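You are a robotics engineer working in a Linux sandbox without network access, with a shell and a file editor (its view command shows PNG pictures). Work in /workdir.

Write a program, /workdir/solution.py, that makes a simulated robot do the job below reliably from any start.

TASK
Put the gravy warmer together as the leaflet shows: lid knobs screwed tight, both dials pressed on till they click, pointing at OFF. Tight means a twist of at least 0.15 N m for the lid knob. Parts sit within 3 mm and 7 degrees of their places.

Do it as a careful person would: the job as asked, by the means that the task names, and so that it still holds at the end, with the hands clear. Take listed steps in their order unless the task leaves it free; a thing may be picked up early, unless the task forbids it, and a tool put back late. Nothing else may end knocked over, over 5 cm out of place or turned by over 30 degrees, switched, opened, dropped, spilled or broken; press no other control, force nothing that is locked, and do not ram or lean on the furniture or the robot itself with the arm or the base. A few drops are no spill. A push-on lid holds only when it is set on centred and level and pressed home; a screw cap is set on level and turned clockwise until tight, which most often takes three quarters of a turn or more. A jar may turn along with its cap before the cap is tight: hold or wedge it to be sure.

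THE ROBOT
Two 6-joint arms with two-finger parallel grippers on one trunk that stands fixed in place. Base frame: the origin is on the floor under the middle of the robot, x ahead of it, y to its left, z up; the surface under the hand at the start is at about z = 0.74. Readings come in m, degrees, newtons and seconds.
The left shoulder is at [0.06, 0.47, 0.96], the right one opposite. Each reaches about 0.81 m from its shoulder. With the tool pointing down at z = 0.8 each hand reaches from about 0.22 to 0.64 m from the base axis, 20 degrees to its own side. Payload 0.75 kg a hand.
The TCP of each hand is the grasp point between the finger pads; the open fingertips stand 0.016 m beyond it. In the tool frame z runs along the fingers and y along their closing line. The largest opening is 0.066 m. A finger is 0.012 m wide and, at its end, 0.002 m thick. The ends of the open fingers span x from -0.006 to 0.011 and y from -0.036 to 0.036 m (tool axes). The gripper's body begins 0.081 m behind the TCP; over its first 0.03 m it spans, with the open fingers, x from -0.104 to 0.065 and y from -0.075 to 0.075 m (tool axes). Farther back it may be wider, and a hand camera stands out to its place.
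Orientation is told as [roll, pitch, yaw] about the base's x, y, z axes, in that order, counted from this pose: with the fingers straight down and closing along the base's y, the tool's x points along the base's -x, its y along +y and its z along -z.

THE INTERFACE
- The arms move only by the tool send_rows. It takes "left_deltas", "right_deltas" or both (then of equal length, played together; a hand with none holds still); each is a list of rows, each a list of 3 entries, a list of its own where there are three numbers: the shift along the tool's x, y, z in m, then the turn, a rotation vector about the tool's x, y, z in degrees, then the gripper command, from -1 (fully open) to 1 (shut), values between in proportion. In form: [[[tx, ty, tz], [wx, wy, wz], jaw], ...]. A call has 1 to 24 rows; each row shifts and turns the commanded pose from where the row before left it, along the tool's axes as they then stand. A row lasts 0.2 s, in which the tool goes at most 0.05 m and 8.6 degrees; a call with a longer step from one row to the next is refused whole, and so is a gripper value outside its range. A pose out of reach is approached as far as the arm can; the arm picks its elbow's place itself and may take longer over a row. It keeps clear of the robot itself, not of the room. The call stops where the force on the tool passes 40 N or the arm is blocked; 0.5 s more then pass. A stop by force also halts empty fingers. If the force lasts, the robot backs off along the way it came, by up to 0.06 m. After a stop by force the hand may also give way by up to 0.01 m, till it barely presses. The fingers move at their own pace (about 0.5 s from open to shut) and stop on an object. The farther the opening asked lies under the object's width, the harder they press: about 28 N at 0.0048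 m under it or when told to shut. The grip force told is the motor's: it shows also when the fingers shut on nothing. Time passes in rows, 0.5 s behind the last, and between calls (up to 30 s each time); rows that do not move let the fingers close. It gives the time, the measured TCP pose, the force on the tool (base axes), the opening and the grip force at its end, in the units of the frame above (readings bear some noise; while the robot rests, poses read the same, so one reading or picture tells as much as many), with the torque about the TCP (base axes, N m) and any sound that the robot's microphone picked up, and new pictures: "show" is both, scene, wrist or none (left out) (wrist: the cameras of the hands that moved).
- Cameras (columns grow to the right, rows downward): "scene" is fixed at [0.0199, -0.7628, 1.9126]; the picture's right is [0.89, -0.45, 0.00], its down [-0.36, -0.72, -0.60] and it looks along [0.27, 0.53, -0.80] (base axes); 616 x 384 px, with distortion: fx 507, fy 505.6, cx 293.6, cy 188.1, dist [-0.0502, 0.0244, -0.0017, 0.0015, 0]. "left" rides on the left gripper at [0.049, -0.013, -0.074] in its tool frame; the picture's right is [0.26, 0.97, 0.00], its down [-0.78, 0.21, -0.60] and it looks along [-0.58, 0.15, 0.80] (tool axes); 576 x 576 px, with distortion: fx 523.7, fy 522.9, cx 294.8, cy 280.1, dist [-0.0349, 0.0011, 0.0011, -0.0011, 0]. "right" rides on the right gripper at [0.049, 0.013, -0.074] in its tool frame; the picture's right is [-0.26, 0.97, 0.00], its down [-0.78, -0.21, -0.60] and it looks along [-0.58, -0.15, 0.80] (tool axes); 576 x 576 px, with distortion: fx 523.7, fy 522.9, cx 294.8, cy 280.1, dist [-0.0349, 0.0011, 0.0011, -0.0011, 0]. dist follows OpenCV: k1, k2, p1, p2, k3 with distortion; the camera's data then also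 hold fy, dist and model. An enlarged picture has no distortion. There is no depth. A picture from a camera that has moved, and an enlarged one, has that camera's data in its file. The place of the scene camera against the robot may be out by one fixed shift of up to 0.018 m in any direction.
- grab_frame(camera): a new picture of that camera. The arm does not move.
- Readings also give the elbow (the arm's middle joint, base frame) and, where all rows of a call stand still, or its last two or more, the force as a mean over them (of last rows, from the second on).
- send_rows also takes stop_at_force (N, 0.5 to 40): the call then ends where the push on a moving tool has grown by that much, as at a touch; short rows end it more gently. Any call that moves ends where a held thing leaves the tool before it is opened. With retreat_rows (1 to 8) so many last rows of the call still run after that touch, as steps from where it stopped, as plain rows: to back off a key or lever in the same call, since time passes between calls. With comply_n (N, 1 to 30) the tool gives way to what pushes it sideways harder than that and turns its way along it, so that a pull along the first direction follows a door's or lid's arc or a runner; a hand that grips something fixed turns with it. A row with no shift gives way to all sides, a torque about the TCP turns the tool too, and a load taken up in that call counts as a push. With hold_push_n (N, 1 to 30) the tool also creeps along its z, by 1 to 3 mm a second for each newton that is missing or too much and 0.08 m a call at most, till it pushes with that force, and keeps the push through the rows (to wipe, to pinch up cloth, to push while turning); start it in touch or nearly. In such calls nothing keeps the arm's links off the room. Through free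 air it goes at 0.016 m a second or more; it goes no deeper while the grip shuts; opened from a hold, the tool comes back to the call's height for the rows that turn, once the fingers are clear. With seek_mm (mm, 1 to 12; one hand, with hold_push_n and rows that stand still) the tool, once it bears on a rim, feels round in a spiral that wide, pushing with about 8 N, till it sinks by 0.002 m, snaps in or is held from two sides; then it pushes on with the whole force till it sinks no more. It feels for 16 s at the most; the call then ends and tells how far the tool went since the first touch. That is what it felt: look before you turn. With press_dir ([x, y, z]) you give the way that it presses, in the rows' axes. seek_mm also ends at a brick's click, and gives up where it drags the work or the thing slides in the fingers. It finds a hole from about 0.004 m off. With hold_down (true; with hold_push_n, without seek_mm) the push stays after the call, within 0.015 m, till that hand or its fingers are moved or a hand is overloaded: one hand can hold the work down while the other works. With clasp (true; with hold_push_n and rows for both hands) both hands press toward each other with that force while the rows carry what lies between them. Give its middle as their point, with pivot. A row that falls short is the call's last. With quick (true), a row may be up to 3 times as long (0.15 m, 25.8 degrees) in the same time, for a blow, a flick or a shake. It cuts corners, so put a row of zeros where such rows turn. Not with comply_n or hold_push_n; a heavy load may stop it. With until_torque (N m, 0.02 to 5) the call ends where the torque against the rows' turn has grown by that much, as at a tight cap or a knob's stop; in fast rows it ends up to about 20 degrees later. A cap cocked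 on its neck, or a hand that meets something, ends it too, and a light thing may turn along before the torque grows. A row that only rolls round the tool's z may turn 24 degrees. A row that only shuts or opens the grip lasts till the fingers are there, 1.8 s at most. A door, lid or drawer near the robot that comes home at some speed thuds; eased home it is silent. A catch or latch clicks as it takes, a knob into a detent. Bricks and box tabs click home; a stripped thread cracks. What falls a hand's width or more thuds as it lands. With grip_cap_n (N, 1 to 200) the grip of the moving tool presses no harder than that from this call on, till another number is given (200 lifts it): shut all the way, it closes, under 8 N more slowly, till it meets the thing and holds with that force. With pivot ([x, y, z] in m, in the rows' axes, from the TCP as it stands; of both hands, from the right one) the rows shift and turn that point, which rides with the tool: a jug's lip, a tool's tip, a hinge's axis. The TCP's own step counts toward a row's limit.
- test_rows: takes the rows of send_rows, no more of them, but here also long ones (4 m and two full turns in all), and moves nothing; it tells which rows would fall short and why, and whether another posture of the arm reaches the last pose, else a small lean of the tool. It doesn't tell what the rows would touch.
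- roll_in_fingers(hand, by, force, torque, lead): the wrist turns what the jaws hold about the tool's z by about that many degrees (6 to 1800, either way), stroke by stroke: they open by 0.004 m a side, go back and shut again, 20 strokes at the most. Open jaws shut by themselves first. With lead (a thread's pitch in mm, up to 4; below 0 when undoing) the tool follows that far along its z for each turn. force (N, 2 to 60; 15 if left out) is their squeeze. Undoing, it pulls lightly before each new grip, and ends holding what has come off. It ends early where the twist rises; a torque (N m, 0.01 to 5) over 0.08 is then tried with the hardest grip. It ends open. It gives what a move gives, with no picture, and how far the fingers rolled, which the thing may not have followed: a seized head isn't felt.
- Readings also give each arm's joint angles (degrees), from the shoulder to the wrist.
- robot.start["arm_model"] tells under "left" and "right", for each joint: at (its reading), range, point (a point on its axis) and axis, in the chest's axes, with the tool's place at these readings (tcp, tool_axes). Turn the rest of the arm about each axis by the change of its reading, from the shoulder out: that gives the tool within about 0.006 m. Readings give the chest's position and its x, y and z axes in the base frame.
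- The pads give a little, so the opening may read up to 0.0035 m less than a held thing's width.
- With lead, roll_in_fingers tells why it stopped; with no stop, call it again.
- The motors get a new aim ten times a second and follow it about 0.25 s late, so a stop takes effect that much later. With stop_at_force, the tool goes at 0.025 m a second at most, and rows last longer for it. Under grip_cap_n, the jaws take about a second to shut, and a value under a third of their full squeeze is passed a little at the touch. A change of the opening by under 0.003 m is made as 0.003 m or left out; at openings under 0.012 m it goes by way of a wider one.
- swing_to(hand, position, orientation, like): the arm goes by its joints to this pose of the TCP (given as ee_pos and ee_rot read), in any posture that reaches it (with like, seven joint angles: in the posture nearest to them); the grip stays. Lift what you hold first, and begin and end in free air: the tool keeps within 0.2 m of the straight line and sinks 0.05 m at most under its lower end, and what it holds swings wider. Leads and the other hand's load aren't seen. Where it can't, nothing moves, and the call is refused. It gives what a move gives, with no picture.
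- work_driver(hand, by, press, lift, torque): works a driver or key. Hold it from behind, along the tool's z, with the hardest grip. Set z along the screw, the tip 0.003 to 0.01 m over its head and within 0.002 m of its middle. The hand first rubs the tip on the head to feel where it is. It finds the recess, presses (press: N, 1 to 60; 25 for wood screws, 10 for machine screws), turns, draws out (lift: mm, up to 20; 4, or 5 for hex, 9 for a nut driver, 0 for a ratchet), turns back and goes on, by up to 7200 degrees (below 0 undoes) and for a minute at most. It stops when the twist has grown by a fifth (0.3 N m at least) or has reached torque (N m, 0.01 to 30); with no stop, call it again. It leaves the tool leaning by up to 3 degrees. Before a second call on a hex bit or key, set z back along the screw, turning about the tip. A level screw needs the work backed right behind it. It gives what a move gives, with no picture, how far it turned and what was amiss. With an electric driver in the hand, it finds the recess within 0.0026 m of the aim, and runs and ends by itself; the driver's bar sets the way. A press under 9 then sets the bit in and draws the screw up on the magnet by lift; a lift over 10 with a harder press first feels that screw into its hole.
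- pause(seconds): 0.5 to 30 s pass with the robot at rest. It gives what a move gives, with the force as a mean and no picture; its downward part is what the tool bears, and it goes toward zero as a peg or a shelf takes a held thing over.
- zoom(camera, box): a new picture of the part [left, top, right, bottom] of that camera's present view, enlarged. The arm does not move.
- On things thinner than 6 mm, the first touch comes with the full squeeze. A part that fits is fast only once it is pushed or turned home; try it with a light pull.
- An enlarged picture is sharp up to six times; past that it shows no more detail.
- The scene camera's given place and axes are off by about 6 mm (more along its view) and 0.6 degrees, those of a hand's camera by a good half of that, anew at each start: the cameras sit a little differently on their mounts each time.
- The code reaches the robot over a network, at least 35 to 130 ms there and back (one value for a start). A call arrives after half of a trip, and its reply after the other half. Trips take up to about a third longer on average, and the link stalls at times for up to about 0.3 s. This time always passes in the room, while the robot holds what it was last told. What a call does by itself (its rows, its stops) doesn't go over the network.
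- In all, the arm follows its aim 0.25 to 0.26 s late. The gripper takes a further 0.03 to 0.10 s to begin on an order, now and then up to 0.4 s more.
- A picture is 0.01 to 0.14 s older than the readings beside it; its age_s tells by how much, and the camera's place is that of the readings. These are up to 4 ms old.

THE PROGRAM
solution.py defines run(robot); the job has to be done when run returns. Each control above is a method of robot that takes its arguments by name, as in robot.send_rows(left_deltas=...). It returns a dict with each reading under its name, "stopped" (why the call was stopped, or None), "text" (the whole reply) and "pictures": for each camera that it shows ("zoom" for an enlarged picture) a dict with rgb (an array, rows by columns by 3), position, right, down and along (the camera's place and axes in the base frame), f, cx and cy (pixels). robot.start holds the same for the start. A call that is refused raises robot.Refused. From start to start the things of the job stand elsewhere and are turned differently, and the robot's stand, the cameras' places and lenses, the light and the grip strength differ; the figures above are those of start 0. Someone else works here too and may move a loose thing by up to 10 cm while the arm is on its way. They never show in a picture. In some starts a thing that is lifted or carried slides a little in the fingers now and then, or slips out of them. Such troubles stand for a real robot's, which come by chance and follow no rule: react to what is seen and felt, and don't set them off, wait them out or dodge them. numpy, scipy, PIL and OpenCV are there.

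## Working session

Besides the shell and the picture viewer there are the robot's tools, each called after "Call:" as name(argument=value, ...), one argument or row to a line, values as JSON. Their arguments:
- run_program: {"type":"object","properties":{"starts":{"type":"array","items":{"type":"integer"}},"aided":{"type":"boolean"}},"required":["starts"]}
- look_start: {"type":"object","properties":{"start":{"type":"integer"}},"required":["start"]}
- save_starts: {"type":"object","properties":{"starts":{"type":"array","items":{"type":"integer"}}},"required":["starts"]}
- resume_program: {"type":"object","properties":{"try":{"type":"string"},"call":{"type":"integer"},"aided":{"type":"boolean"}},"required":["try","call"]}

Start 0 reads:
time: 0.0
left_ee_pos: [0.3351, 0.1149, 1.0387]
left_ee_rot: [0.7, 0.5, 0.0]
left_wrist_force: [0.0, 0.3, -0.6]
left_torque: [0.02, -0.01, -0.01]
left_width: 0.0661
left_gripper_force: 0.0
left_joint angles: [52.2, 18.6, 0.0, 68.8, 0.0, 93.4, 52.2]
left_elbow: [0.153, 0.35, 1.225]
right_ee_pos: [0.3095, -0.173, 1.1064]
right_ee_rot: [-0.6, 0.4, 0.1]
right_wrist_force: [-0.9, -0.4, -0.2]
right_torque: [0.05, -0.01, 0.02]
right_width: 0.0661
right_gripper_force: 0.0
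right_joint angles: [50.0, 7.0, 0.0, 72.3, -0.1, 101.4, 49.9]
right_elbow: [0.1221, -0.3971, 1.251]
chest position: [0.0, -0.0, 0.96]
chest axes: [[1.0, 0.0004, 0.0], [-0.0004, 1.0, 0.0], [0.0, 0.0, 1.0]]
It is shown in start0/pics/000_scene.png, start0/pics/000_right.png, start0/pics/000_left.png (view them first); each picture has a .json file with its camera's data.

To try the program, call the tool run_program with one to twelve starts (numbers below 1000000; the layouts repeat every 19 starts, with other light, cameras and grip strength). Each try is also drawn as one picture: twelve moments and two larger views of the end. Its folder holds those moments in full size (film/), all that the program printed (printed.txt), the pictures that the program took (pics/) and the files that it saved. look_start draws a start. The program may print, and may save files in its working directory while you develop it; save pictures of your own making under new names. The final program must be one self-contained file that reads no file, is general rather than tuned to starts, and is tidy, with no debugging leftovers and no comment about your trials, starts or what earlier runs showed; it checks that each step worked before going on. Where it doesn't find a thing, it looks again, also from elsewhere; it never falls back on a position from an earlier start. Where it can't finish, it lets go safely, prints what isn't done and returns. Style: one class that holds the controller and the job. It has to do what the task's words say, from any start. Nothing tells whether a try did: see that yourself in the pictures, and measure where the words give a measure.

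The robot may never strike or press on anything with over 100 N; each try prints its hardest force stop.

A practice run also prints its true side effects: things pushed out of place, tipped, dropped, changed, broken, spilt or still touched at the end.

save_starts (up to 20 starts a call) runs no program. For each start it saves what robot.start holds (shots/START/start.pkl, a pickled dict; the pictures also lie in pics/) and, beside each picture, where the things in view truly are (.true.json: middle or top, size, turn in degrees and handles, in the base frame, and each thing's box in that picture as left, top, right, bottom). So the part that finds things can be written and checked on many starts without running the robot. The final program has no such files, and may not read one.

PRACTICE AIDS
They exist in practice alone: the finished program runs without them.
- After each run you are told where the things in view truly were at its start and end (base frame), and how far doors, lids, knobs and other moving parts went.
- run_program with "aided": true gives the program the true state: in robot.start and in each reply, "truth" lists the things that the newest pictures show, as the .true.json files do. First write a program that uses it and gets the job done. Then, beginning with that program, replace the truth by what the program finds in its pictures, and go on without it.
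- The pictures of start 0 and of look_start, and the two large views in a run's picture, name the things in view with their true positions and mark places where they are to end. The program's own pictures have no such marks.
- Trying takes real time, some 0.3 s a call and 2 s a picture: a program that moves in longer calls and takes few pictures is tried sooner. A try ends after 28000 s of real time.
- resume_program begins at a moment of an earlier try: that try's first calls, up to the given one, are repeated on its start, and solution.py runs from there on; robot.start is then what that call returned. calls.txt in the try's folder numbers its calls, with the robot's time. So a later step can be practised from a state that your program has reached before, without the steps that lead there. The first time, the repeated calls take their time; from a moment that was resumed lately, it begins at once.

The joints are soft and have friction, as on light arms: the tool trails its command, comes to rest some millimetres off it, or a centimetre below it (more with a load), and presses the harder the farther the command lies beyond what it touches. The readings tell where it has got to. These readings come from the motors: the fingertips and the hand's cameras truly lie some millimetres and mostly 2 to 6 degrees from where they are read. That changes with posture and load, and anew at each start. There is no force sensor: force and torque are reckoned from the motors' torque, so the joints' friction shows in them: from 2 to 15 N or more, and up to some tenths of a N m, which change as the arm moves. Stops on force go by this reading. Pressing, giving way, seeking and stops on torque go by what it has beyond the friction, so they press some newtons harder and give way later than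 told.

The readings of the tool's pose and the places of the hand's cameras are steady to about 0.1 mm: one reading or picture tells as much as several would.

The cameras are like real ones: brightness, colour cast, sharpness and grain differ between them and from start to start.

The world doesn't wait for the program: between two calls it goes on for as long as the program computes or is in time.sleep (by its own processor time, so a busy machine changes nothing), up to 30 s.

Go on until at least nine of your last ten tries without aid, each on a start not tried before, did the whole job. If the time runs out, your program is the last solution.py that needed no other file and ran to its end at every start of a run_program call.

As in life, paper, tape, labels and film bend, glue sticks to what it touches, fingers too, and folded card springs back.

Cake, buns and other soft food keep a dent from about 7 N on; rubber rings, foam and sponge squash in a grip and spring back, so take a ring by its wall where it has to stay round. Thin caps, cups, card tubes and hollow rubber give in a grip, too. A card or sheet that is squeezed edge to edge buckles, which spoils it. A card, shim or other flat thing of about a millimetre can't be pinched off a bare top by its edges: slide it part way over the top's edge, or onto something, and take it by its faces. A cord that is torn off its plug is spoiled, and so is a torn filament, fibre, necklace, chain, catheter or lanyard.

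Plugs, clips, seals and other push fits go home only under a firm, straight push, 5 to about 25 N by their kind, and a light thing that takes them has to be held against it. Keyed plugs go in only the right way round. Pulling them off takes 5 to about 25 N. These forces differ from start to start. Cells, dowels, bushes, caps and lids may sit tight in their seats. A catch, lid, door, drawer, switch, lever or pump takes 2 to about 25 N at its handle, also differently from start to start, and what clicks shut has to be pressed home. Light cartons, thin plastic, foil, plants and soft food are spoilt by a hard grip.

```bash
cd /workdir && ls -laR . | head -50 && cat start0/pics/*.json; nproc; free -g; python3 -c "import cv2, scipy, numpy; print(cv2.__version__, scipy.__version__, numpy.__version__)"
```

```text
.:
total 16
drwxr-xr-x  4 agent agent 4096 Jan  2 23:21 .
drwxr-xr-x 22 root  root  4096 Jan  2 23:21 ..
drwxr-xr-x  2 agent agent 4096 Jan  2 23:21 pics
drwxr-xr-x  3 agent agent 4096 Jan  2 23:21 start0

./pics:
total 8
drwxr-xr-x 2 agent agent 4096 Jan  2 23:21 .
drwxr-xr-x 4 agent agent 4096 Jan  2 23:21 ..

./start0:
total 12
drwxr-xr-x 3 agent agent 4096 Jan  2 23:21 .
drwxr-xr-x 4 agent agent 4096 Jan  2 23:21 ..
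drwxr-xr-x 2 agent agent 4096 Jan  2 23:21 pics

./start0/pics:
total 1212
drwxr-xr-x 2 agent agent   4096 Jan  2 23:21 .
drwxr-xr-x 3 agent agent   4096 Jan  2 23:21 ..
-rw-r--r-- 1 agent agent    275 Jan  1  1970 000_left.json
-rw-r--r-- 1 agent agent 458623 Jan  1  1970 000_left.png
-rw-r--r-- 1 agent agent    278 Jan  1  1970 000_right.json
-rw-r--r-- 1 agent agent 431565 Jan  1  1970 000_right.png
-rw-r--r-- 1 agent agent    276 Jan  1  1970 000_scene.json
-rw-r--r-- 1 agent agent 324627 Jan  1  1970 000_scene.png
{"position": [0.2882, 0.1016, 1.1121], "right": [-0.2571, 0.9663, 0.0121], "down": [0.7804, 0.2002, 0.5924], "along": [0.57, 0.1617, -0.8056], "f": 523.7, "cx": 294.8, "cy": 280.1, "fy": 522.9, "dist": [-0.0349, 0.0011, 0.0011, -0.0011, 0], "model": "radial", "age_s": 0.037}{"position": [0.2623, -0.1596, 1.1809], "right": [0.2537, 0.9672, -0.0131], "down": [0.7801, -0.1965, 0.594], "along": [0.5719, -0.161, -0.8044], "f": 523.7, "cx": 294.8, "cy": 280.1, "fy": 522.9, "dist": [-0.0349, 0.0011, 0.0011, -0.0011, 0], "model": "radial", "age_s": 0.022}{"position": [0.0199, -0.7628, 1.9126], "right": [0.8927, -0.4506, 0.0], "down": [-0.3611, -0.7154, -0.5982], "along": [0.2695, 0.534, -0.8014], "f": 507.0, "cx": 293.6, "cy": 188.1, "fy": 505.6, "dist": [-0.0502, 0.0244, -0.0017, 0.0015, 0], "model": "radial", "age_s": 0.08}2
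               total        used        free      shared  buff/cache   available
Mem:               3           0           3           0           0           3
Swap:              0           0           0
4.12.0 1.16.1 2.3.5
```

View /workdir/start0/pics/000_scene.png

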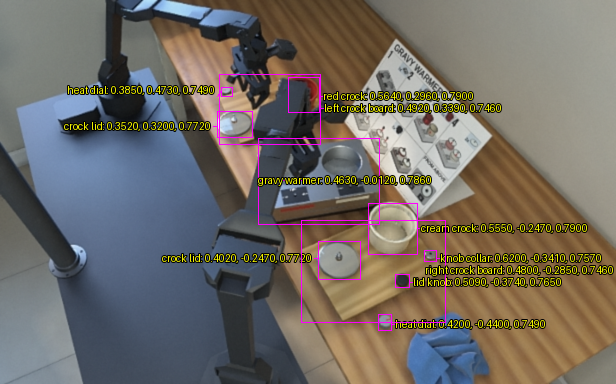

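View /workdir/start0/pics/000_right.png

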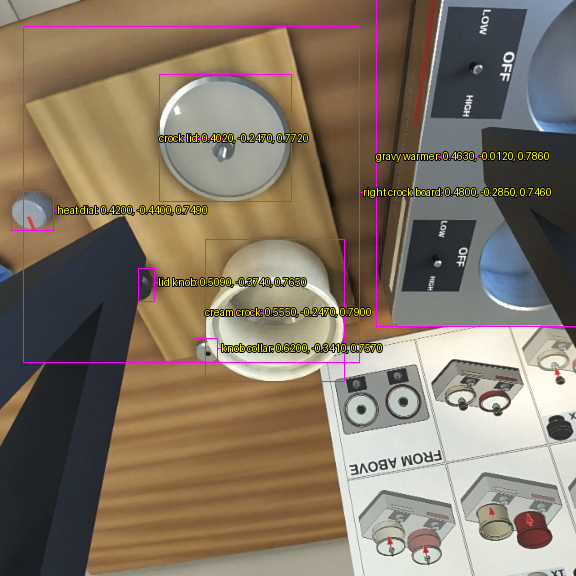

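View /workdir/start0/pics/000_left.png

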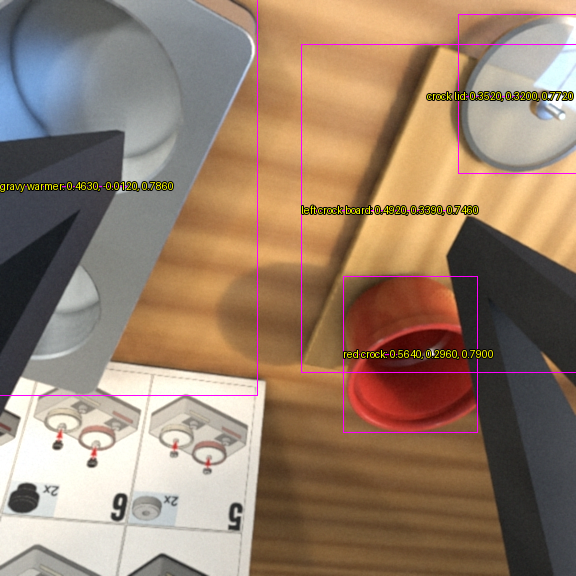

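Call:
save_starts(
  starts=[0,1,2,3,4,5,6,7,8,9,10,11,12,13,14,15,16,17,18],
)

```text
shots/0: start.pkl, pics/000_scene.true.json, pics/000_right.true.json, pics/000_left.true.json
shots/1: start.pkl, pics/000_scene.true.json, pics/000_right.true.json, pics/000_left.true.json
shots/2: start.pkl, pics/000_scene.true.json, pics/000_right.true.json, pics/000_left.true.json
shots/3: start.pkl, pics/000_scene.true.json, pics/000_right.true.json, pics/000_left.true.json
shots/4: start.pkl, pics/000_scene.true.json, pics/000_right.true.json, pics/000_left.true.json
shots/5: start.pkl, pics/000_scene.true.json, pics/000_right.true.json, pics/000_left.true.json
shots/6: start.pkl, pics/000_scene.true.json, pics/000_right.true.json, pics/000_left.true.json
shots/7: start.pkl, pics/000_scene.true.json, pics/000_right.true.json, pics/000_left.true.json
shots/8: start.pkl, pics/000_scene.true.json, pics/000_right.true.json, pics/000_left.true.json
shots/9: start.pkl, pics/000_scene.true.json, pics/000_right.true.json, pics/000_left.true.json
shots/10: start.pkl, pics/000_scene.true.json, pics/000_right.true.json, pics/000_left.true.json
shots/11: start.pkl, pics/000_scene.true.json, pics/000_right.true.json, pics/000_left.true.json
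shots/12: start.pkl, pics/000_scene.true.json, pics/000_right.true.json, pics/000_left.true.json
shots/13: start.pkl, pics/000_scene.true.json, pics/000_right.true.json, pics/000_left.true.json
shots/14: start.pkl, pics/000_scene.true.json, pics/000_right.true.json, pics/000_left.true.json
shots/15: start.pkl, pics/000_scene.true.json, pics/000_right.true.json, pics/000_left.true.json
shots/16: start.pkl, pics/000_scene.true.json, pics/000_right.true.json, pics/000_left.true.json
shots/17: start.pkl, pics/000_scene.true.json, pics/000_right.true.json, pics/000_left.true.json
shots/18: start.pkl, pics/000_scene.true.json, pics/000_right.true.json, pics/000_left.true.json
```

```bash
cd /workdir && ls shots/0 shots/0/pics && python3 -m json.tool shots/0/pics/000_scene.true.json | tr -d ' \n' | sed 's/{"name/\n{"name/g'; echo; python3 -c "
import pickle
d=pickle.load(open('shots/0/start.pkl','rb'))
for k,v in d.items():
    if k=='pictures':
        for c,p in v.items():
            print(c,{a:(b if a!='rgb' else b.shape) for a,b in p.items()})
    else: print(k,':',v)
"
```

```text
shots/0:
pics
start.pkl

shots/0/pics:
000_left.json
000_left.png
000_left.true.json
000_right.json
000_right.png
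000_right.true.json
000_scene.json
000_scene.png
000_scene.true.json
{"time_s":0.0,"things":[
{"name":"gravywarmer","centre":[0.463,-0.012,0.786],"size":[0.3,0.196,0.093],"yaw":-16.0,"tilt":0,"foot_top_z":[0.74,0.833],"box":[258,138,379,224]},
{"name":"redcrock","centre":[0.564,0.296,0.79],"size":[0.12,0.12,0.077],"yaw":-94.0,"tilt":0,"foot_top_z":[0.752,0.829],"box":[288,77,319,112]},
{"name":"crocklid","centre":[0.352,0.32,0.772],"size":[0.108,0.108,0.041],"yaw":-120.0,"tilt":0,"foot_top_z":[0.752,0.793],"box":[217,111,252,137]},
{"name":"creamcrock","centre":[0.555,-0.247,0.79],"size":[0.12,0.12,0.077],"yaw":-90.0,"tilt":0,"foot_top_z":[0.752,0.829],"box":[368,203,417,254]},
{"name":"crocklid","centre":[0.402,-0.247,0.772],"size":[0.108,0.108,0.041],"yaw":-90.0,"tilt":0,"foot_top_z":[0.752,0.793],"box":[318,241,360,279]},
{"name":"knobcollar","centre":[0.62,-0.341,0.757],"size":[0.027,0.028,0.01],"yaw":-37.0,"tilt":0,"foot_top_z":[0.752,0.762],"box":[424,250,436,261]},
{"name":"heatdial","centre":[0.385,0.473,0.749],"size":[0.03,0.029,0.018],"yaw":70.0,"tilt":0,"foot_top_z":[0.74,0.757],"box":[221,87,232,96]},
{"name":"lidknob","centre":[0.509,-0.374,0.765],"size":[0.034,0.033,0.026],"yaw":-54.0,"tilt":0,"foot_top_z":[0.752,0.777],"box":[395,274,409,287]},
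{"name":"heatdial","centre":[0.42,-0.44,0.749],"size":[0.03,0.029,0.018],"yaw":-100.0,"tilt":0,"foot_top_z":[0.74,0.757],"box":[378,314,391,330]},
{"name":"leftcrockboard","centre":[0.492,0.339,0.746],"size":[0.22,0.3,0.012],"yaw":-94.0,"tilt":0,"foot_top_z":[0.74,0.752],"box":[219,74,320,144]},
{"name":"rightcrockboard","centre":[0.48,-0.285,0.746],"size":[0.22,0.3,0.012],"yaw":-90.0,"tilt":0,"foot_top_z":[0.74,0.752],"box":[301,220,445,322]}]}
stopped : None
text : time: 0.0
left_ee_pos: [0.3351, 0.1149, 1.0387]
left_ee_rot: [0.7, 0.5, 0.0]
left_wrist_force: [0.0, 0.3, -0.6]
left_torque: [0.02, -0.01, -0.01]
left_width: 0.0661
left_gripper_force: 0.0
left_joint angles: [52.2, 18.6, 0.0, 68.8, 0.0, 93.4, 52.2]
left_elbow: [0.153, 0.35, 1.225]
right_ee_pos: [0.3095, -0.173, 1.1064]
right_ee_rot: [-0.6, 0.4, 0.1]
right_wrist_force: [-0.9, -0.4, -0.2]
right_torque: [0.05, -0.01, 0.02]
right_width: 0.0661
right_gripper_force: 0.0
right_joint angles: [50.0, 7.0, 0.0, 72.3, -0.1, 101.4, 49.9]
right_elbow: [0.1221, -0.3971, 1.251]
chest position: [0.0, -0.0, 0.96]
chest axes: [[1.0, 0.0004, 0.0], [-0.0004, 1.0, 0.0], [0.0, 0.0, 1.0]]
time : 0.0
left_ee_pos : [0.3351, 0.1149, 1.0387]
left_ee_rot : [0.7, 0.5, 0.0]
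left_wrist_force : [0.0, 0.3, -0.6]
left_torque : [0.02, -0.01, -0.01]
left_width : 0.0661
left_gripper_force : 0.0
left_joint angles : [52.2, 18.6, 0.0, 68.8, 0.0, 93.4, 52.2]
left_elbow : [0.153, 0.35, 1.225]
right_ee_pos : [0.3095, -0.173, 1.1064]
right_ee_rot : [-0.6, 0.4, 0.1]
right_wrist_force : [-0.9, -0.4, -0.2]
right_torque : [0.05, -0.01, 0.02]
right_width : 0.0661
right_gripper_force : 0.0
right_joint angles : [50.0, 7.0, 0.0, 72.3, -0.1, 101.4, 49.9]
right_elbow : [0.1221, -0.3971, 1.251]
chest position : [0.0, -0.0, 0.96]
chest axes : [[1.0, 0.0004, 0.0], [-0.0004, 1.0, 0.0], [0.0, 0.0, 1.0]]
scene {'position': array([ 0.0199, -0.7628,  1.9126]), 'right': array([ 0.8927, -0.4506,  0.    ]), 'down': array([-0.3611, -0.7154, -0.5982]), 'along': array([ 0.2695,  0.534 , -0.8014]), 'f': 507.0, 'cx': 293.6, 'cy': 188.1, 'fy': 505.6, 'dist': array([-0.0502,  0.0244, -0.0017,  0.0015,  0.    ]), 'model': 'radial', 'age_s': 0.08, 'rgb': (384, 616, 3)}
right {'position': array([ 0.2623, -0.1596,  1.1809]), 'right': array([ 0.2537,  0.9672, -0.0131]), 'down': array([ 0.7801, -0.1965,  0.594 ]), 'along': array([ 0.5719, -0.161 , -0.8044]), 'f': 523.7, 'cx': 294.8, 'cy': 280.1, 'fy': 522.9, 'dist': array([-0.0349,  0.0011,  0.0011, -0.0011,  0.    ]), 'model': 'radial', 'age_s': 0.022, 'rgb': (576, 576, 3)}
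left {'position': array([0.2882, 0.1016, 1.1121]), 'right': array([-0.2571,  0.9663,  0.0121]), 'down': array([0.7804, 0.2002, 0.5924]), 'along': array([ 0.57  ,  0.1617, -0.8056]), 'f': 523.7, 'cx': 294.8, 'cy': 280.1, 'fy': 522.9, 'dist': array([-0.0349,  0.0011,  0.0011, -0.0011,  0.    ]), 'model': 'radial', 'age_s': 0.037, 'rgb': (576, 576, 3)}
arm_model : {'left': {'at': [52.23, 18.64, 0.0, 68.83, 0.0, 93.37, 52.18], 'range': [[-175.0, 175.0], [-104.0, 70.0], [0.0, 0.0], [2.0, 178.0], [-175.0, 175.0], [-105.0, 126.0], [-175.0, 175.0]], 'point': [[0.06, 0.47, -0.048], [0.06, 0.47, 0.0], [0.06, 0.47, 0.0], [0.1533, 0.3496, 0.2652], [0.2757, 0.1917, 0.274], [0.3369, 0.1127, 0.2784], [0.3359, 0.1139, 0.1737]], 'axis': [[0.0, 0.0, -1.0], [0.7904, 0.6125, 0.0], [0.0, 0.0, 0.0], [0.7904, 0.6125, 0.0], [-0.6119, 0.7897, -0.0441], [0.7904, 0.6125, -0.0001], [0.009, -0.0116, 0.9999]], 'slides': [False, False, False, False, False, False, False], 'tcp': [0.3352, 0.115, 0.0787], 'tool_axes': [[-1.0, 0.0, 0.0082], [0.0001, 0.9999, 0.0116], [-0.0082, 0.0116, -0.9999]]}, 'right': {'at': [50.03, 6.97, 0.0, 72.34, -0.08, 101.43, 49.9], 'range': [[-175.0, 175.0], [-104.0, 70.0], [0.0, 0.0], [2.0, 178.0], [-175.0, 175.0], [-105.0, 126.0], [-175.0, 175.0]], 'point': [[0.06, -0.47, -0.0481], [0.06, -0.47, 0.0], [0.06, -0.47, 0.0], [0.1214, -0.3968, 0.2906], [0.2476, -0.2462, 0.3277], [0.3107, -0.1709, 0.3462], [0.31, -0.172, 0.2415]], 'axis': [[0.0, 0.0, 1.0], [-0.7663, 0.6424, 0.0], [0.0, 0.0, 0.0], [-0.7663, 0.6424, 0.0], [0.6313, 0.753, 0.1855], [-0.7662, 0.6426, -0.0014], [-0.0072, -0.0108, -0.9999]], 'slides': [False, False, False, False, False, False, False], 'tcp': [0.3094, -0.1731, 0.1465], 'tool_axes': [[-1.0, -0.001, 0.0064], [-0.0011, 0.9999, -0.0108], [-0.0064, -0.0108, -0.9999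]]}}
```

```bash
cd /workdir && mkdir -p v && python3 -c "
from PIL import Image
for k in range(4):
    W=Image.new('RGB',(616*2,384*3))
    for j in range(6):
        i=k*6+j
        if i>18: break
        W.paste(Image.open(f'shots/{i}/pics/000_scene.png'),((j%2)*616,(j//2)*384))
    W.save(f'v/sc{k}.png')
"
```

```text
(no output)
```

View /workdir/v/sc0.png

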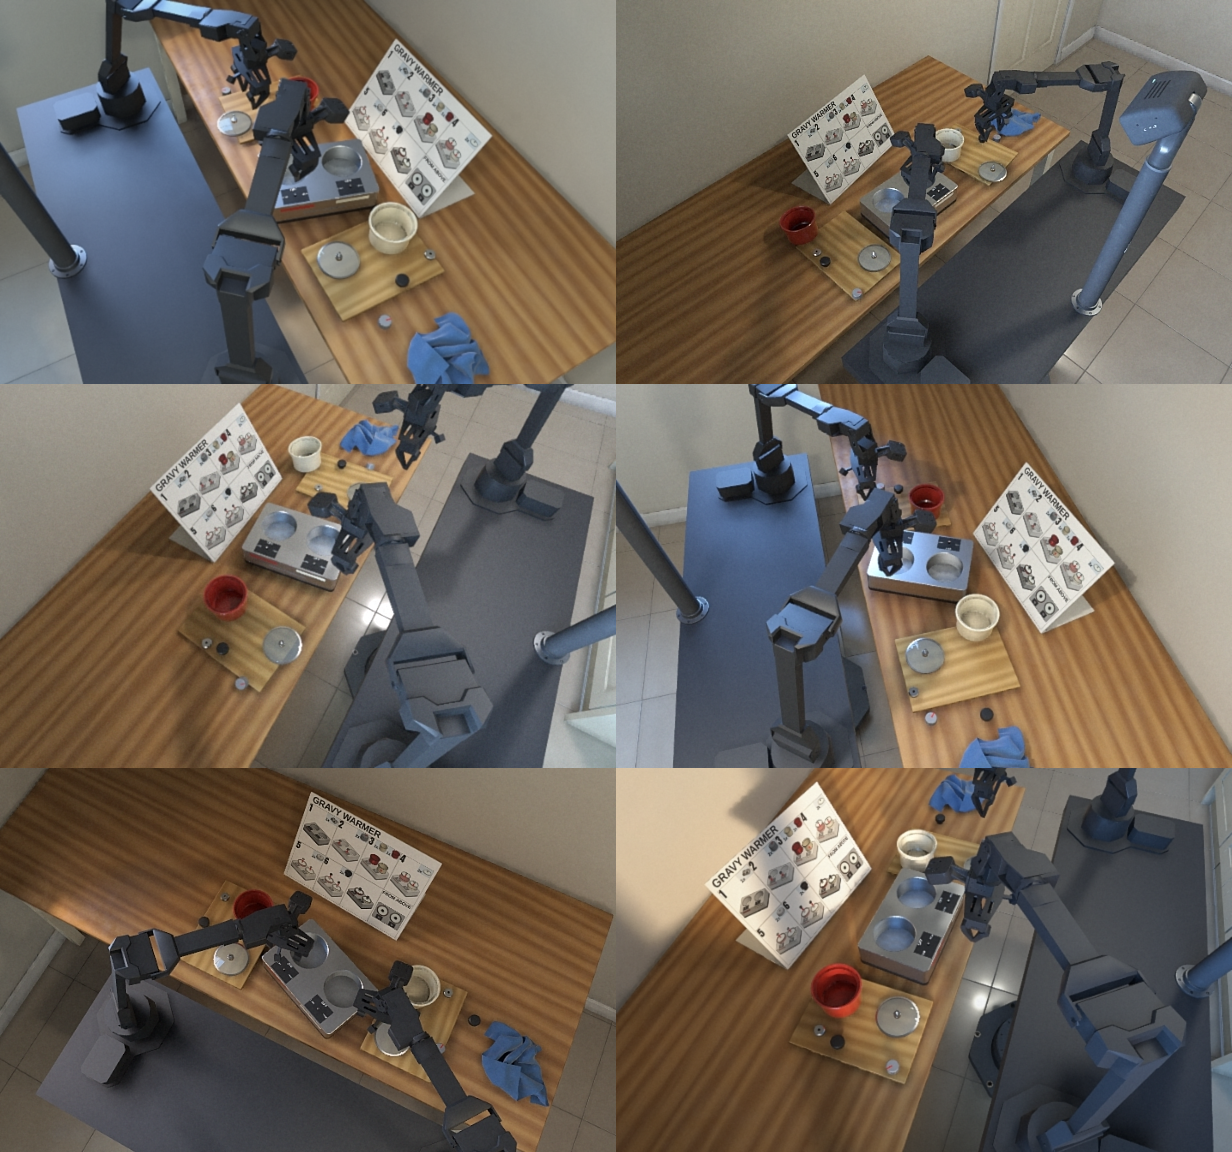

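View /workdir/v/sc1.png

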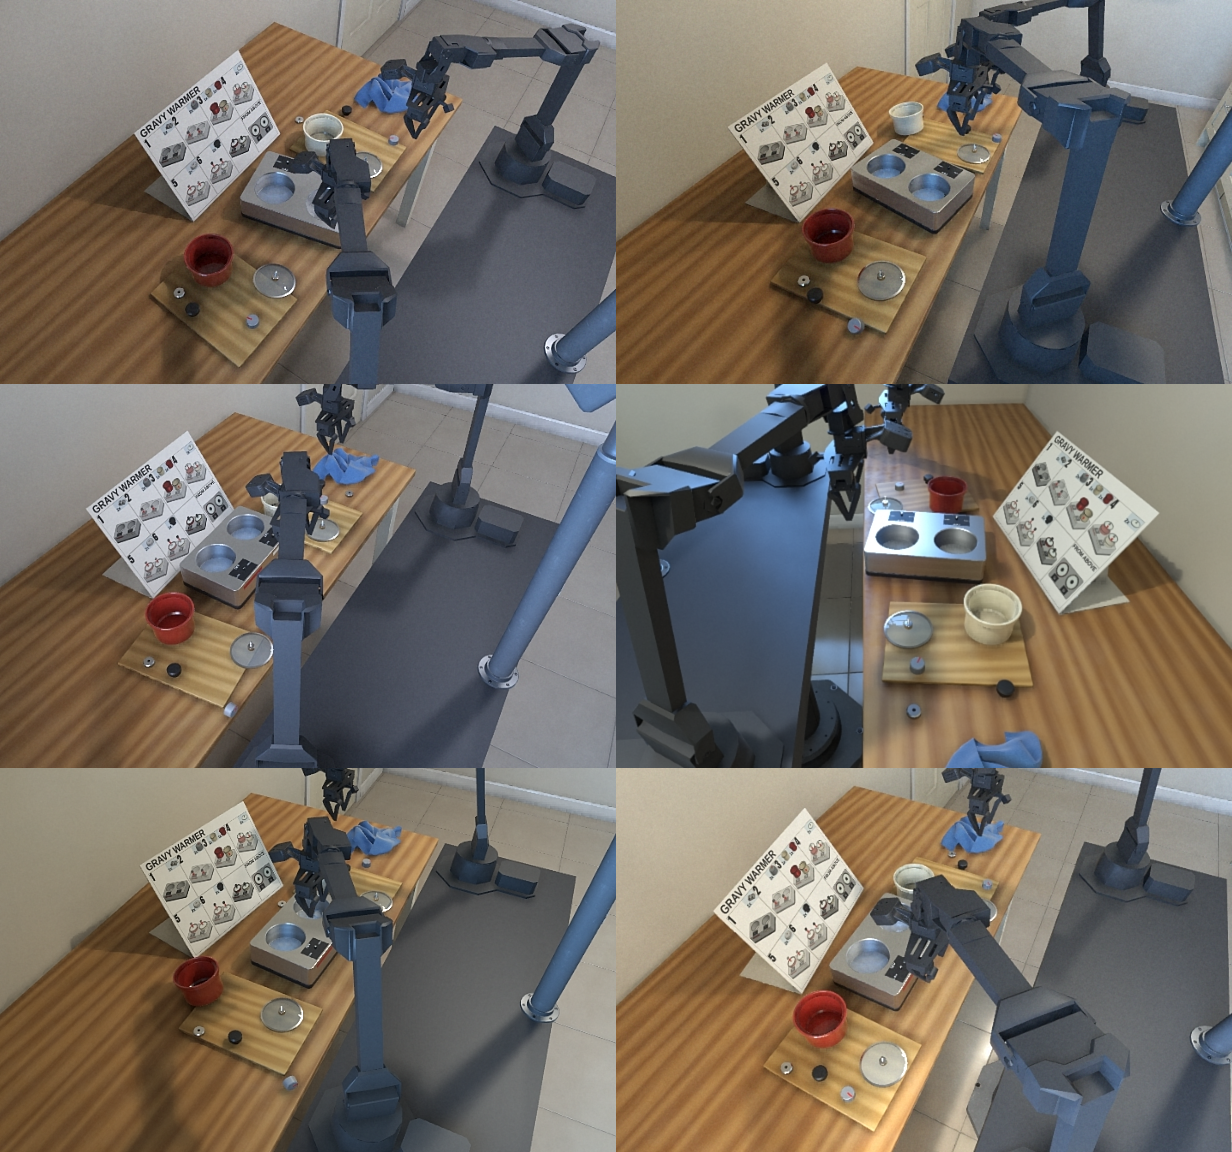

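View /workdir/v/sc2.png

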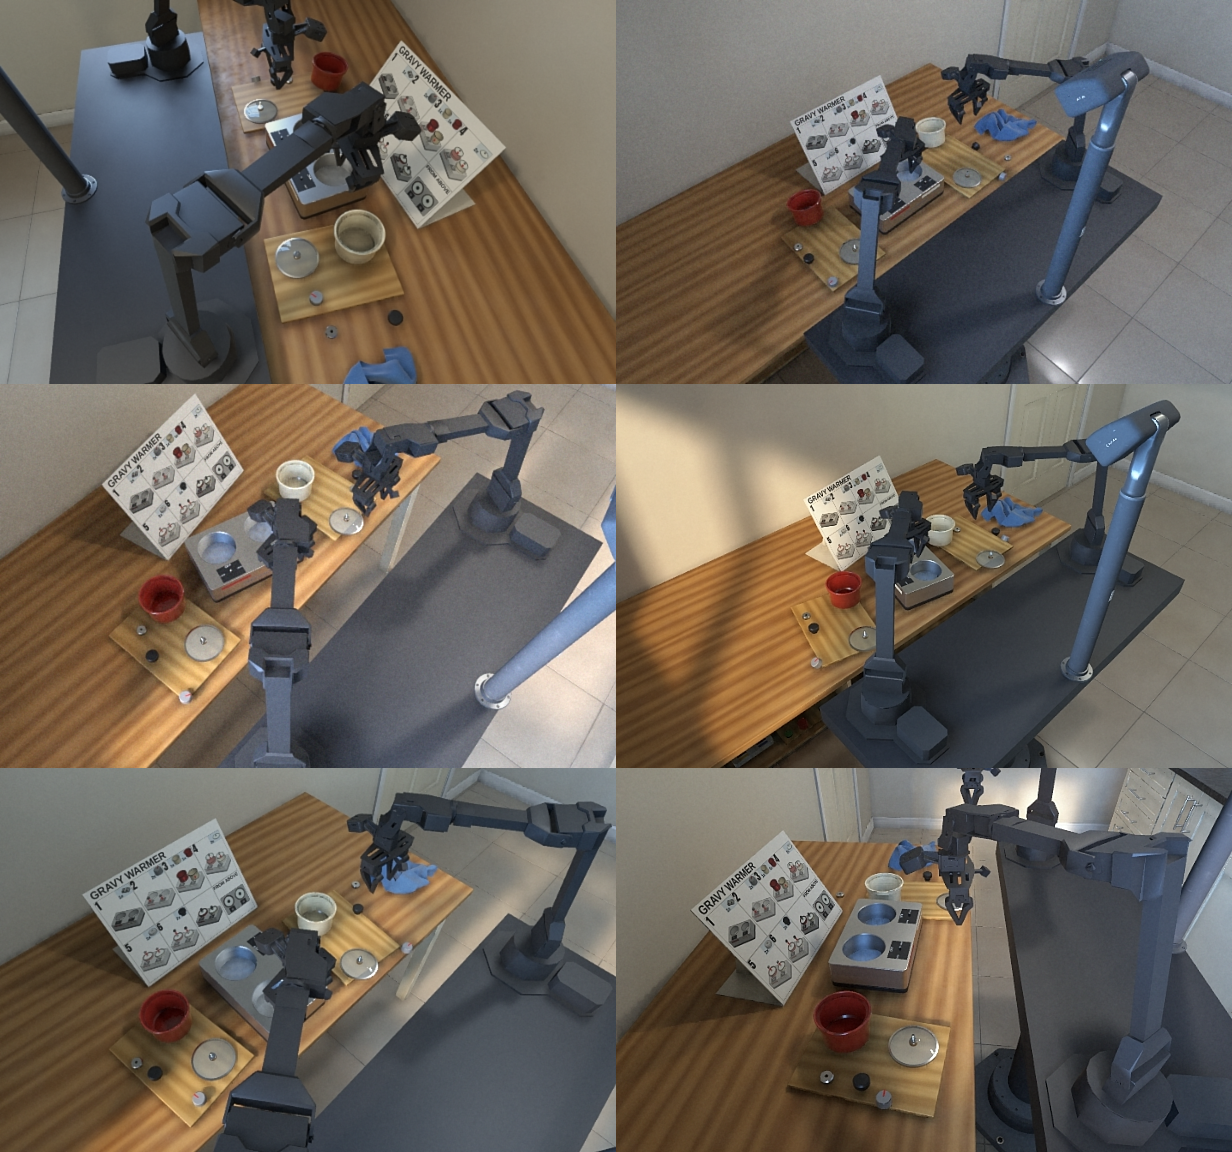

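```bash
cd /workdir && python3 -c "
import json,pickle
for i in range(19):
    d=pickle.load(open(f'shots/{i}/start.pkl','rb'))
    print('---',i,d['left_ee_pos'],d['left_ee_rot'],d['right_ee_pos'],d['right_ee_rot'],d['chest position'],d['chest axes'][0],d['scene']['position'])
    seen={}
    for c in ['scene','left','right']:
        for t in json.load(open(f'shots/{i}/pics/000_{c}.true.json'))['things']:
            seen.setdefault((t['name'],tuple(t['centre'])),[t,''])[1]+=c[0]
    for k in sorted(seen):
        t,c=seen[k]
        print('  ',t['name'],t['centre'],t['size'],t['yaw'],t['tilt'],t['foot_top_z'],c,{a:b for a,b in t.items() if a not in('name','centre','size','yaw','tilt','foot_top_z','box')} or '')
"
```

```text
Traceback (most recent call last):
  File "<string>", line 5, in <module>
    print('---',i,d['left_ee_pos'],d['left_ee_rot'],d['right_ee_pos'],d['right_ee_rot'],d['chest position'],d['chest axes'][0],d['scene']['position'])
                                                                                                                               ~^^^^^^^^^
KeyError: 'scene'
```

```bash
cd /workdir && python3 -c "
import json,pickle
for i in range(19):
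    d=pickle.load(open(f'shots/{i}/start.pkl','rb'))
    print('---',i,d['left_ee_pos'],d['right_ee_pos'],d['chest position'],d['chest axes'][0][1],d['pictures']['scene']['position'],d['pictures']['scene']['f'],d['pictures']['left']['f'])
    seen={}
    for c in ['scene','left','right']:
        for t in json.load(open(f'shots/{i}/pics/000_{c}.true.json'))['things']:
            seen.setdefault((t['name'],tuple(t['centre'])),[t,''])[1]+=c[0]
    s=''
    for k in sorted(seen):
        t,c=seen[k]
        s+=' | %s %s %d'%(t['name'].replace('crock ','').replace('heat ',''),','.join('%d'%(x*1000) for x in t['centre']),t['yaw'])
        ex={a:b for a,b in t.items() if a not in('name','centre','size','yaw','tilt','foot_top_z','box')}
        if ex: s+=str(ex)
    print(s)
"
python3 -c "
import json,pickle,collections
S=collections.defaultdict(set)
for i in range(19):
    for c in ['scene','left','right']:
        for t in json.load(open(f'shots/{i}/pics/000_{c}.true.json'))['things']:
            S[t['name']].add(tuple(t['size'])+(t['tilt'],))
for k in S: print(k,S[k])
"
```

```text
--- 0 [0.3351, 0.1149, 1.0387] [0.3095, -0.173, 1.1064] [0.0, -0.0, 0.96] 0.0004 [ 0.0199 -0.7628  1.9126] 507.0 523.7
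 | cream crock 555,-247,790 -90 | lid 352,320,772 -120 | lid 402,-247,772 -90 | gravy warmer 463,-12,786 -16 | dial 385,473,749 70 | dial 420,-440,749 -100 | knob collar 620,-341,757 -37 | left board 492,339,746 -94 | lid knob 509,-374,765 -54 | red crock 564,296,790 -94 | right board 480,-285,746 -90
--- 1 [0.326, 0.14, 1.0547] [0.3089, -0.1736, 1.0644] [0.0001, -0.0001, 0.9599] 0.0004 [-0.3452  0.8934  2.146 ] 507.0 523.7
 | cream crock 549,-257,790 -93 | lid 357,-298,772 -159 | lid 390,286,772 -89 | gravy warmer 467,42,786 -92 | dial 328,417,761 134 | dial 465,-467,749 -40 | knob collar 541,404,757 -89 | knob collar 602,-384,757 -111 | left board 468,325,746 -89 | lid knob 486,412,765 71 | lid knob 494,-409,765 -83 | red crock 646,386,786 -10 | right board 485,-331,746 -83
--- 2 [0.3217, 0.1487, 1.0496] [0.3159, -0.1609, 1.0936] [0.0002, -0.0, 0.96] 0.0 [0.2466 0.548  1.7029] 341.4 523.7
 | cream crock 699,-342,787 98 | lid 409,315,772 159 | lid 446,-301,772 174 | gravy warmer 524,20,786 -172 | dial 448,458,756 135 | dial 478,-444,755 -78 | knob collar 594,417,757 -23 | knob collar 595,-248,757 30 | left board 535,331,746 -95 | lid knob 542,409,765 -95 | lid knob 571,-387,765 -15 | red crock 607,287,790 -95 | right board 523,-320,746 -87
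--- 3 [0.3246, 0.1434, 1.0477] [0.3306, -0.1269, 1.0567] [-0.0001, -0.0, 0.96] 0.0004 [ 0.2175 -0.7911  1.9466] 460.4 523.7
 | cream crock 567,-187,790 93 | lid 317,305,772 -142 | lid 402,-247,772 -90 | gravy warmer 466,44,786 155 | dial 372,-422,749 -43 | dial 415,438,761 -150 | knob collar 345,-344,757 -145 | left board 473,330,746 -92 | lid knob 476,408,765 -92 | lid knob 513,-448,753 133 | red crock 546,289,790 -92 | right board 480,-285,746 -90
--- 4 [0.3824, 0.1691, 0.9857] [0.3289, -0.129, 0.9857] [-0.0, -0.0001, 0.96] 0.0004 [ 0.007  -0.0499  2.2281] 507.0 523.7
 | cream crock 505,-197,790 -90 | lid 352,-197,772 -90 | lid 352,337,772 -90 | gravy warmer 409,70,786 -113 | dial 380,-329,761 -102 | knob collar 523,455,757 -30 | knob collar 548,-291,757 -159 | left board 430,375,746 -90 | lid knob 415,467,765 -26 | lid knob 504,-391,753 -136 | red crock 505,337,790 -90 | right board 430,-235,746 -90 | warmer leaflet 756,110,873 -97
--- 5 [0.3176, 0.158, 1.0244] [0.3945, -0.2124, 1.0212] [0.0, -0.0, 0.9601] 0.0 [0.2844 0.6297 1.6665] 388.7 523.7
 | cream crock 577,-217,790 -91 | lid 378,-257,772 25 | lid 443,297,772 -89 | gravy warmer 495,35,786 -93 | dial 392,-373,756 60 | dial 408,419,761 -41 | knob collar 467,-162,757 -96 | knob collar 608,398,757 27 | left board 521,337,746 -89 | lid knob 550,411,765 45 | lid knob 569,-433,753 12 | red crock 596,300,790 -89 | right board 502,-254,746 -91
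--- 6 [0.35, 0.0495, 0.9838] [0.2976, -0.1928, 1.0983] [-0.0, -0.0, 0.9599] 0.0 [0.0661 0.68   1.9095] 507.0 523.7
 | cream crock 605,-297,790 -90 | lid 446,175,772 19 | lid 452,-297,772 -90 | gravy warmer 523,-66,786 13 | dial 424,300,761 -77 | dial 426,-438,761 -52 | knob collar 620,344,757 61 | knob collar 729,-356,745 -165 | left board 526,286,746 -94 | lid knob 558,362,765 173 | lid knob 620,-477,753 -159 | red crock 599,243,790 -94 | right board 530,-335,746 -90
--- 7 [0.3179, 0.1574, 1.0444] [0.3398, -0.0992, 0.9862] [-0.0001, 0.0001, 0.9599] 0.0 [0.1339 0.8576 1.4771] 377.8 523.7
 | cream crock 620,-202,786 170 | lid 354,-141,772 -48 | lid 398,425,772 95 | gravy warmer 463,108,786 -13 | dial 307,-256,761 -112 | dial 393,548,755 82 | knob collar 555,503,757 -90 | knob collar 617,-311,745 -49 | left board 480,425,746 -90 | lid knob 419,-259,765 -151 | lid knob 504,529,765 -35 | red crock 555,387,790 -90 | right board 445,-175,746 -92
--- 8 [0.2819, 0.07, 1.0616] [0.3972, -0.337, 1.0445] [-0.0001, -0.0001, 0.9599] 0.0 [-0.1185  0.7588  1.8117] 500.7 523.7Traceback (most recent call last):
  File "<string>", line 13, in <module>
    s+=' | %s %s %d'%(t['name'].replace('crock ','').replace('heat ',''),','.join('%d'%(x*1000) for x in t['centre']),t['yaw'])
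                                                                                                                      ~^^^^^^^
KeyError: 'yaw'
Traceback (most recent call last):
  File "<string>", line 7, in <module>
    S[t['name']].add(tuple(t['size'])+(t['tilt'],))
                           ~^^^^^^^^
KeyError: 'size'
```

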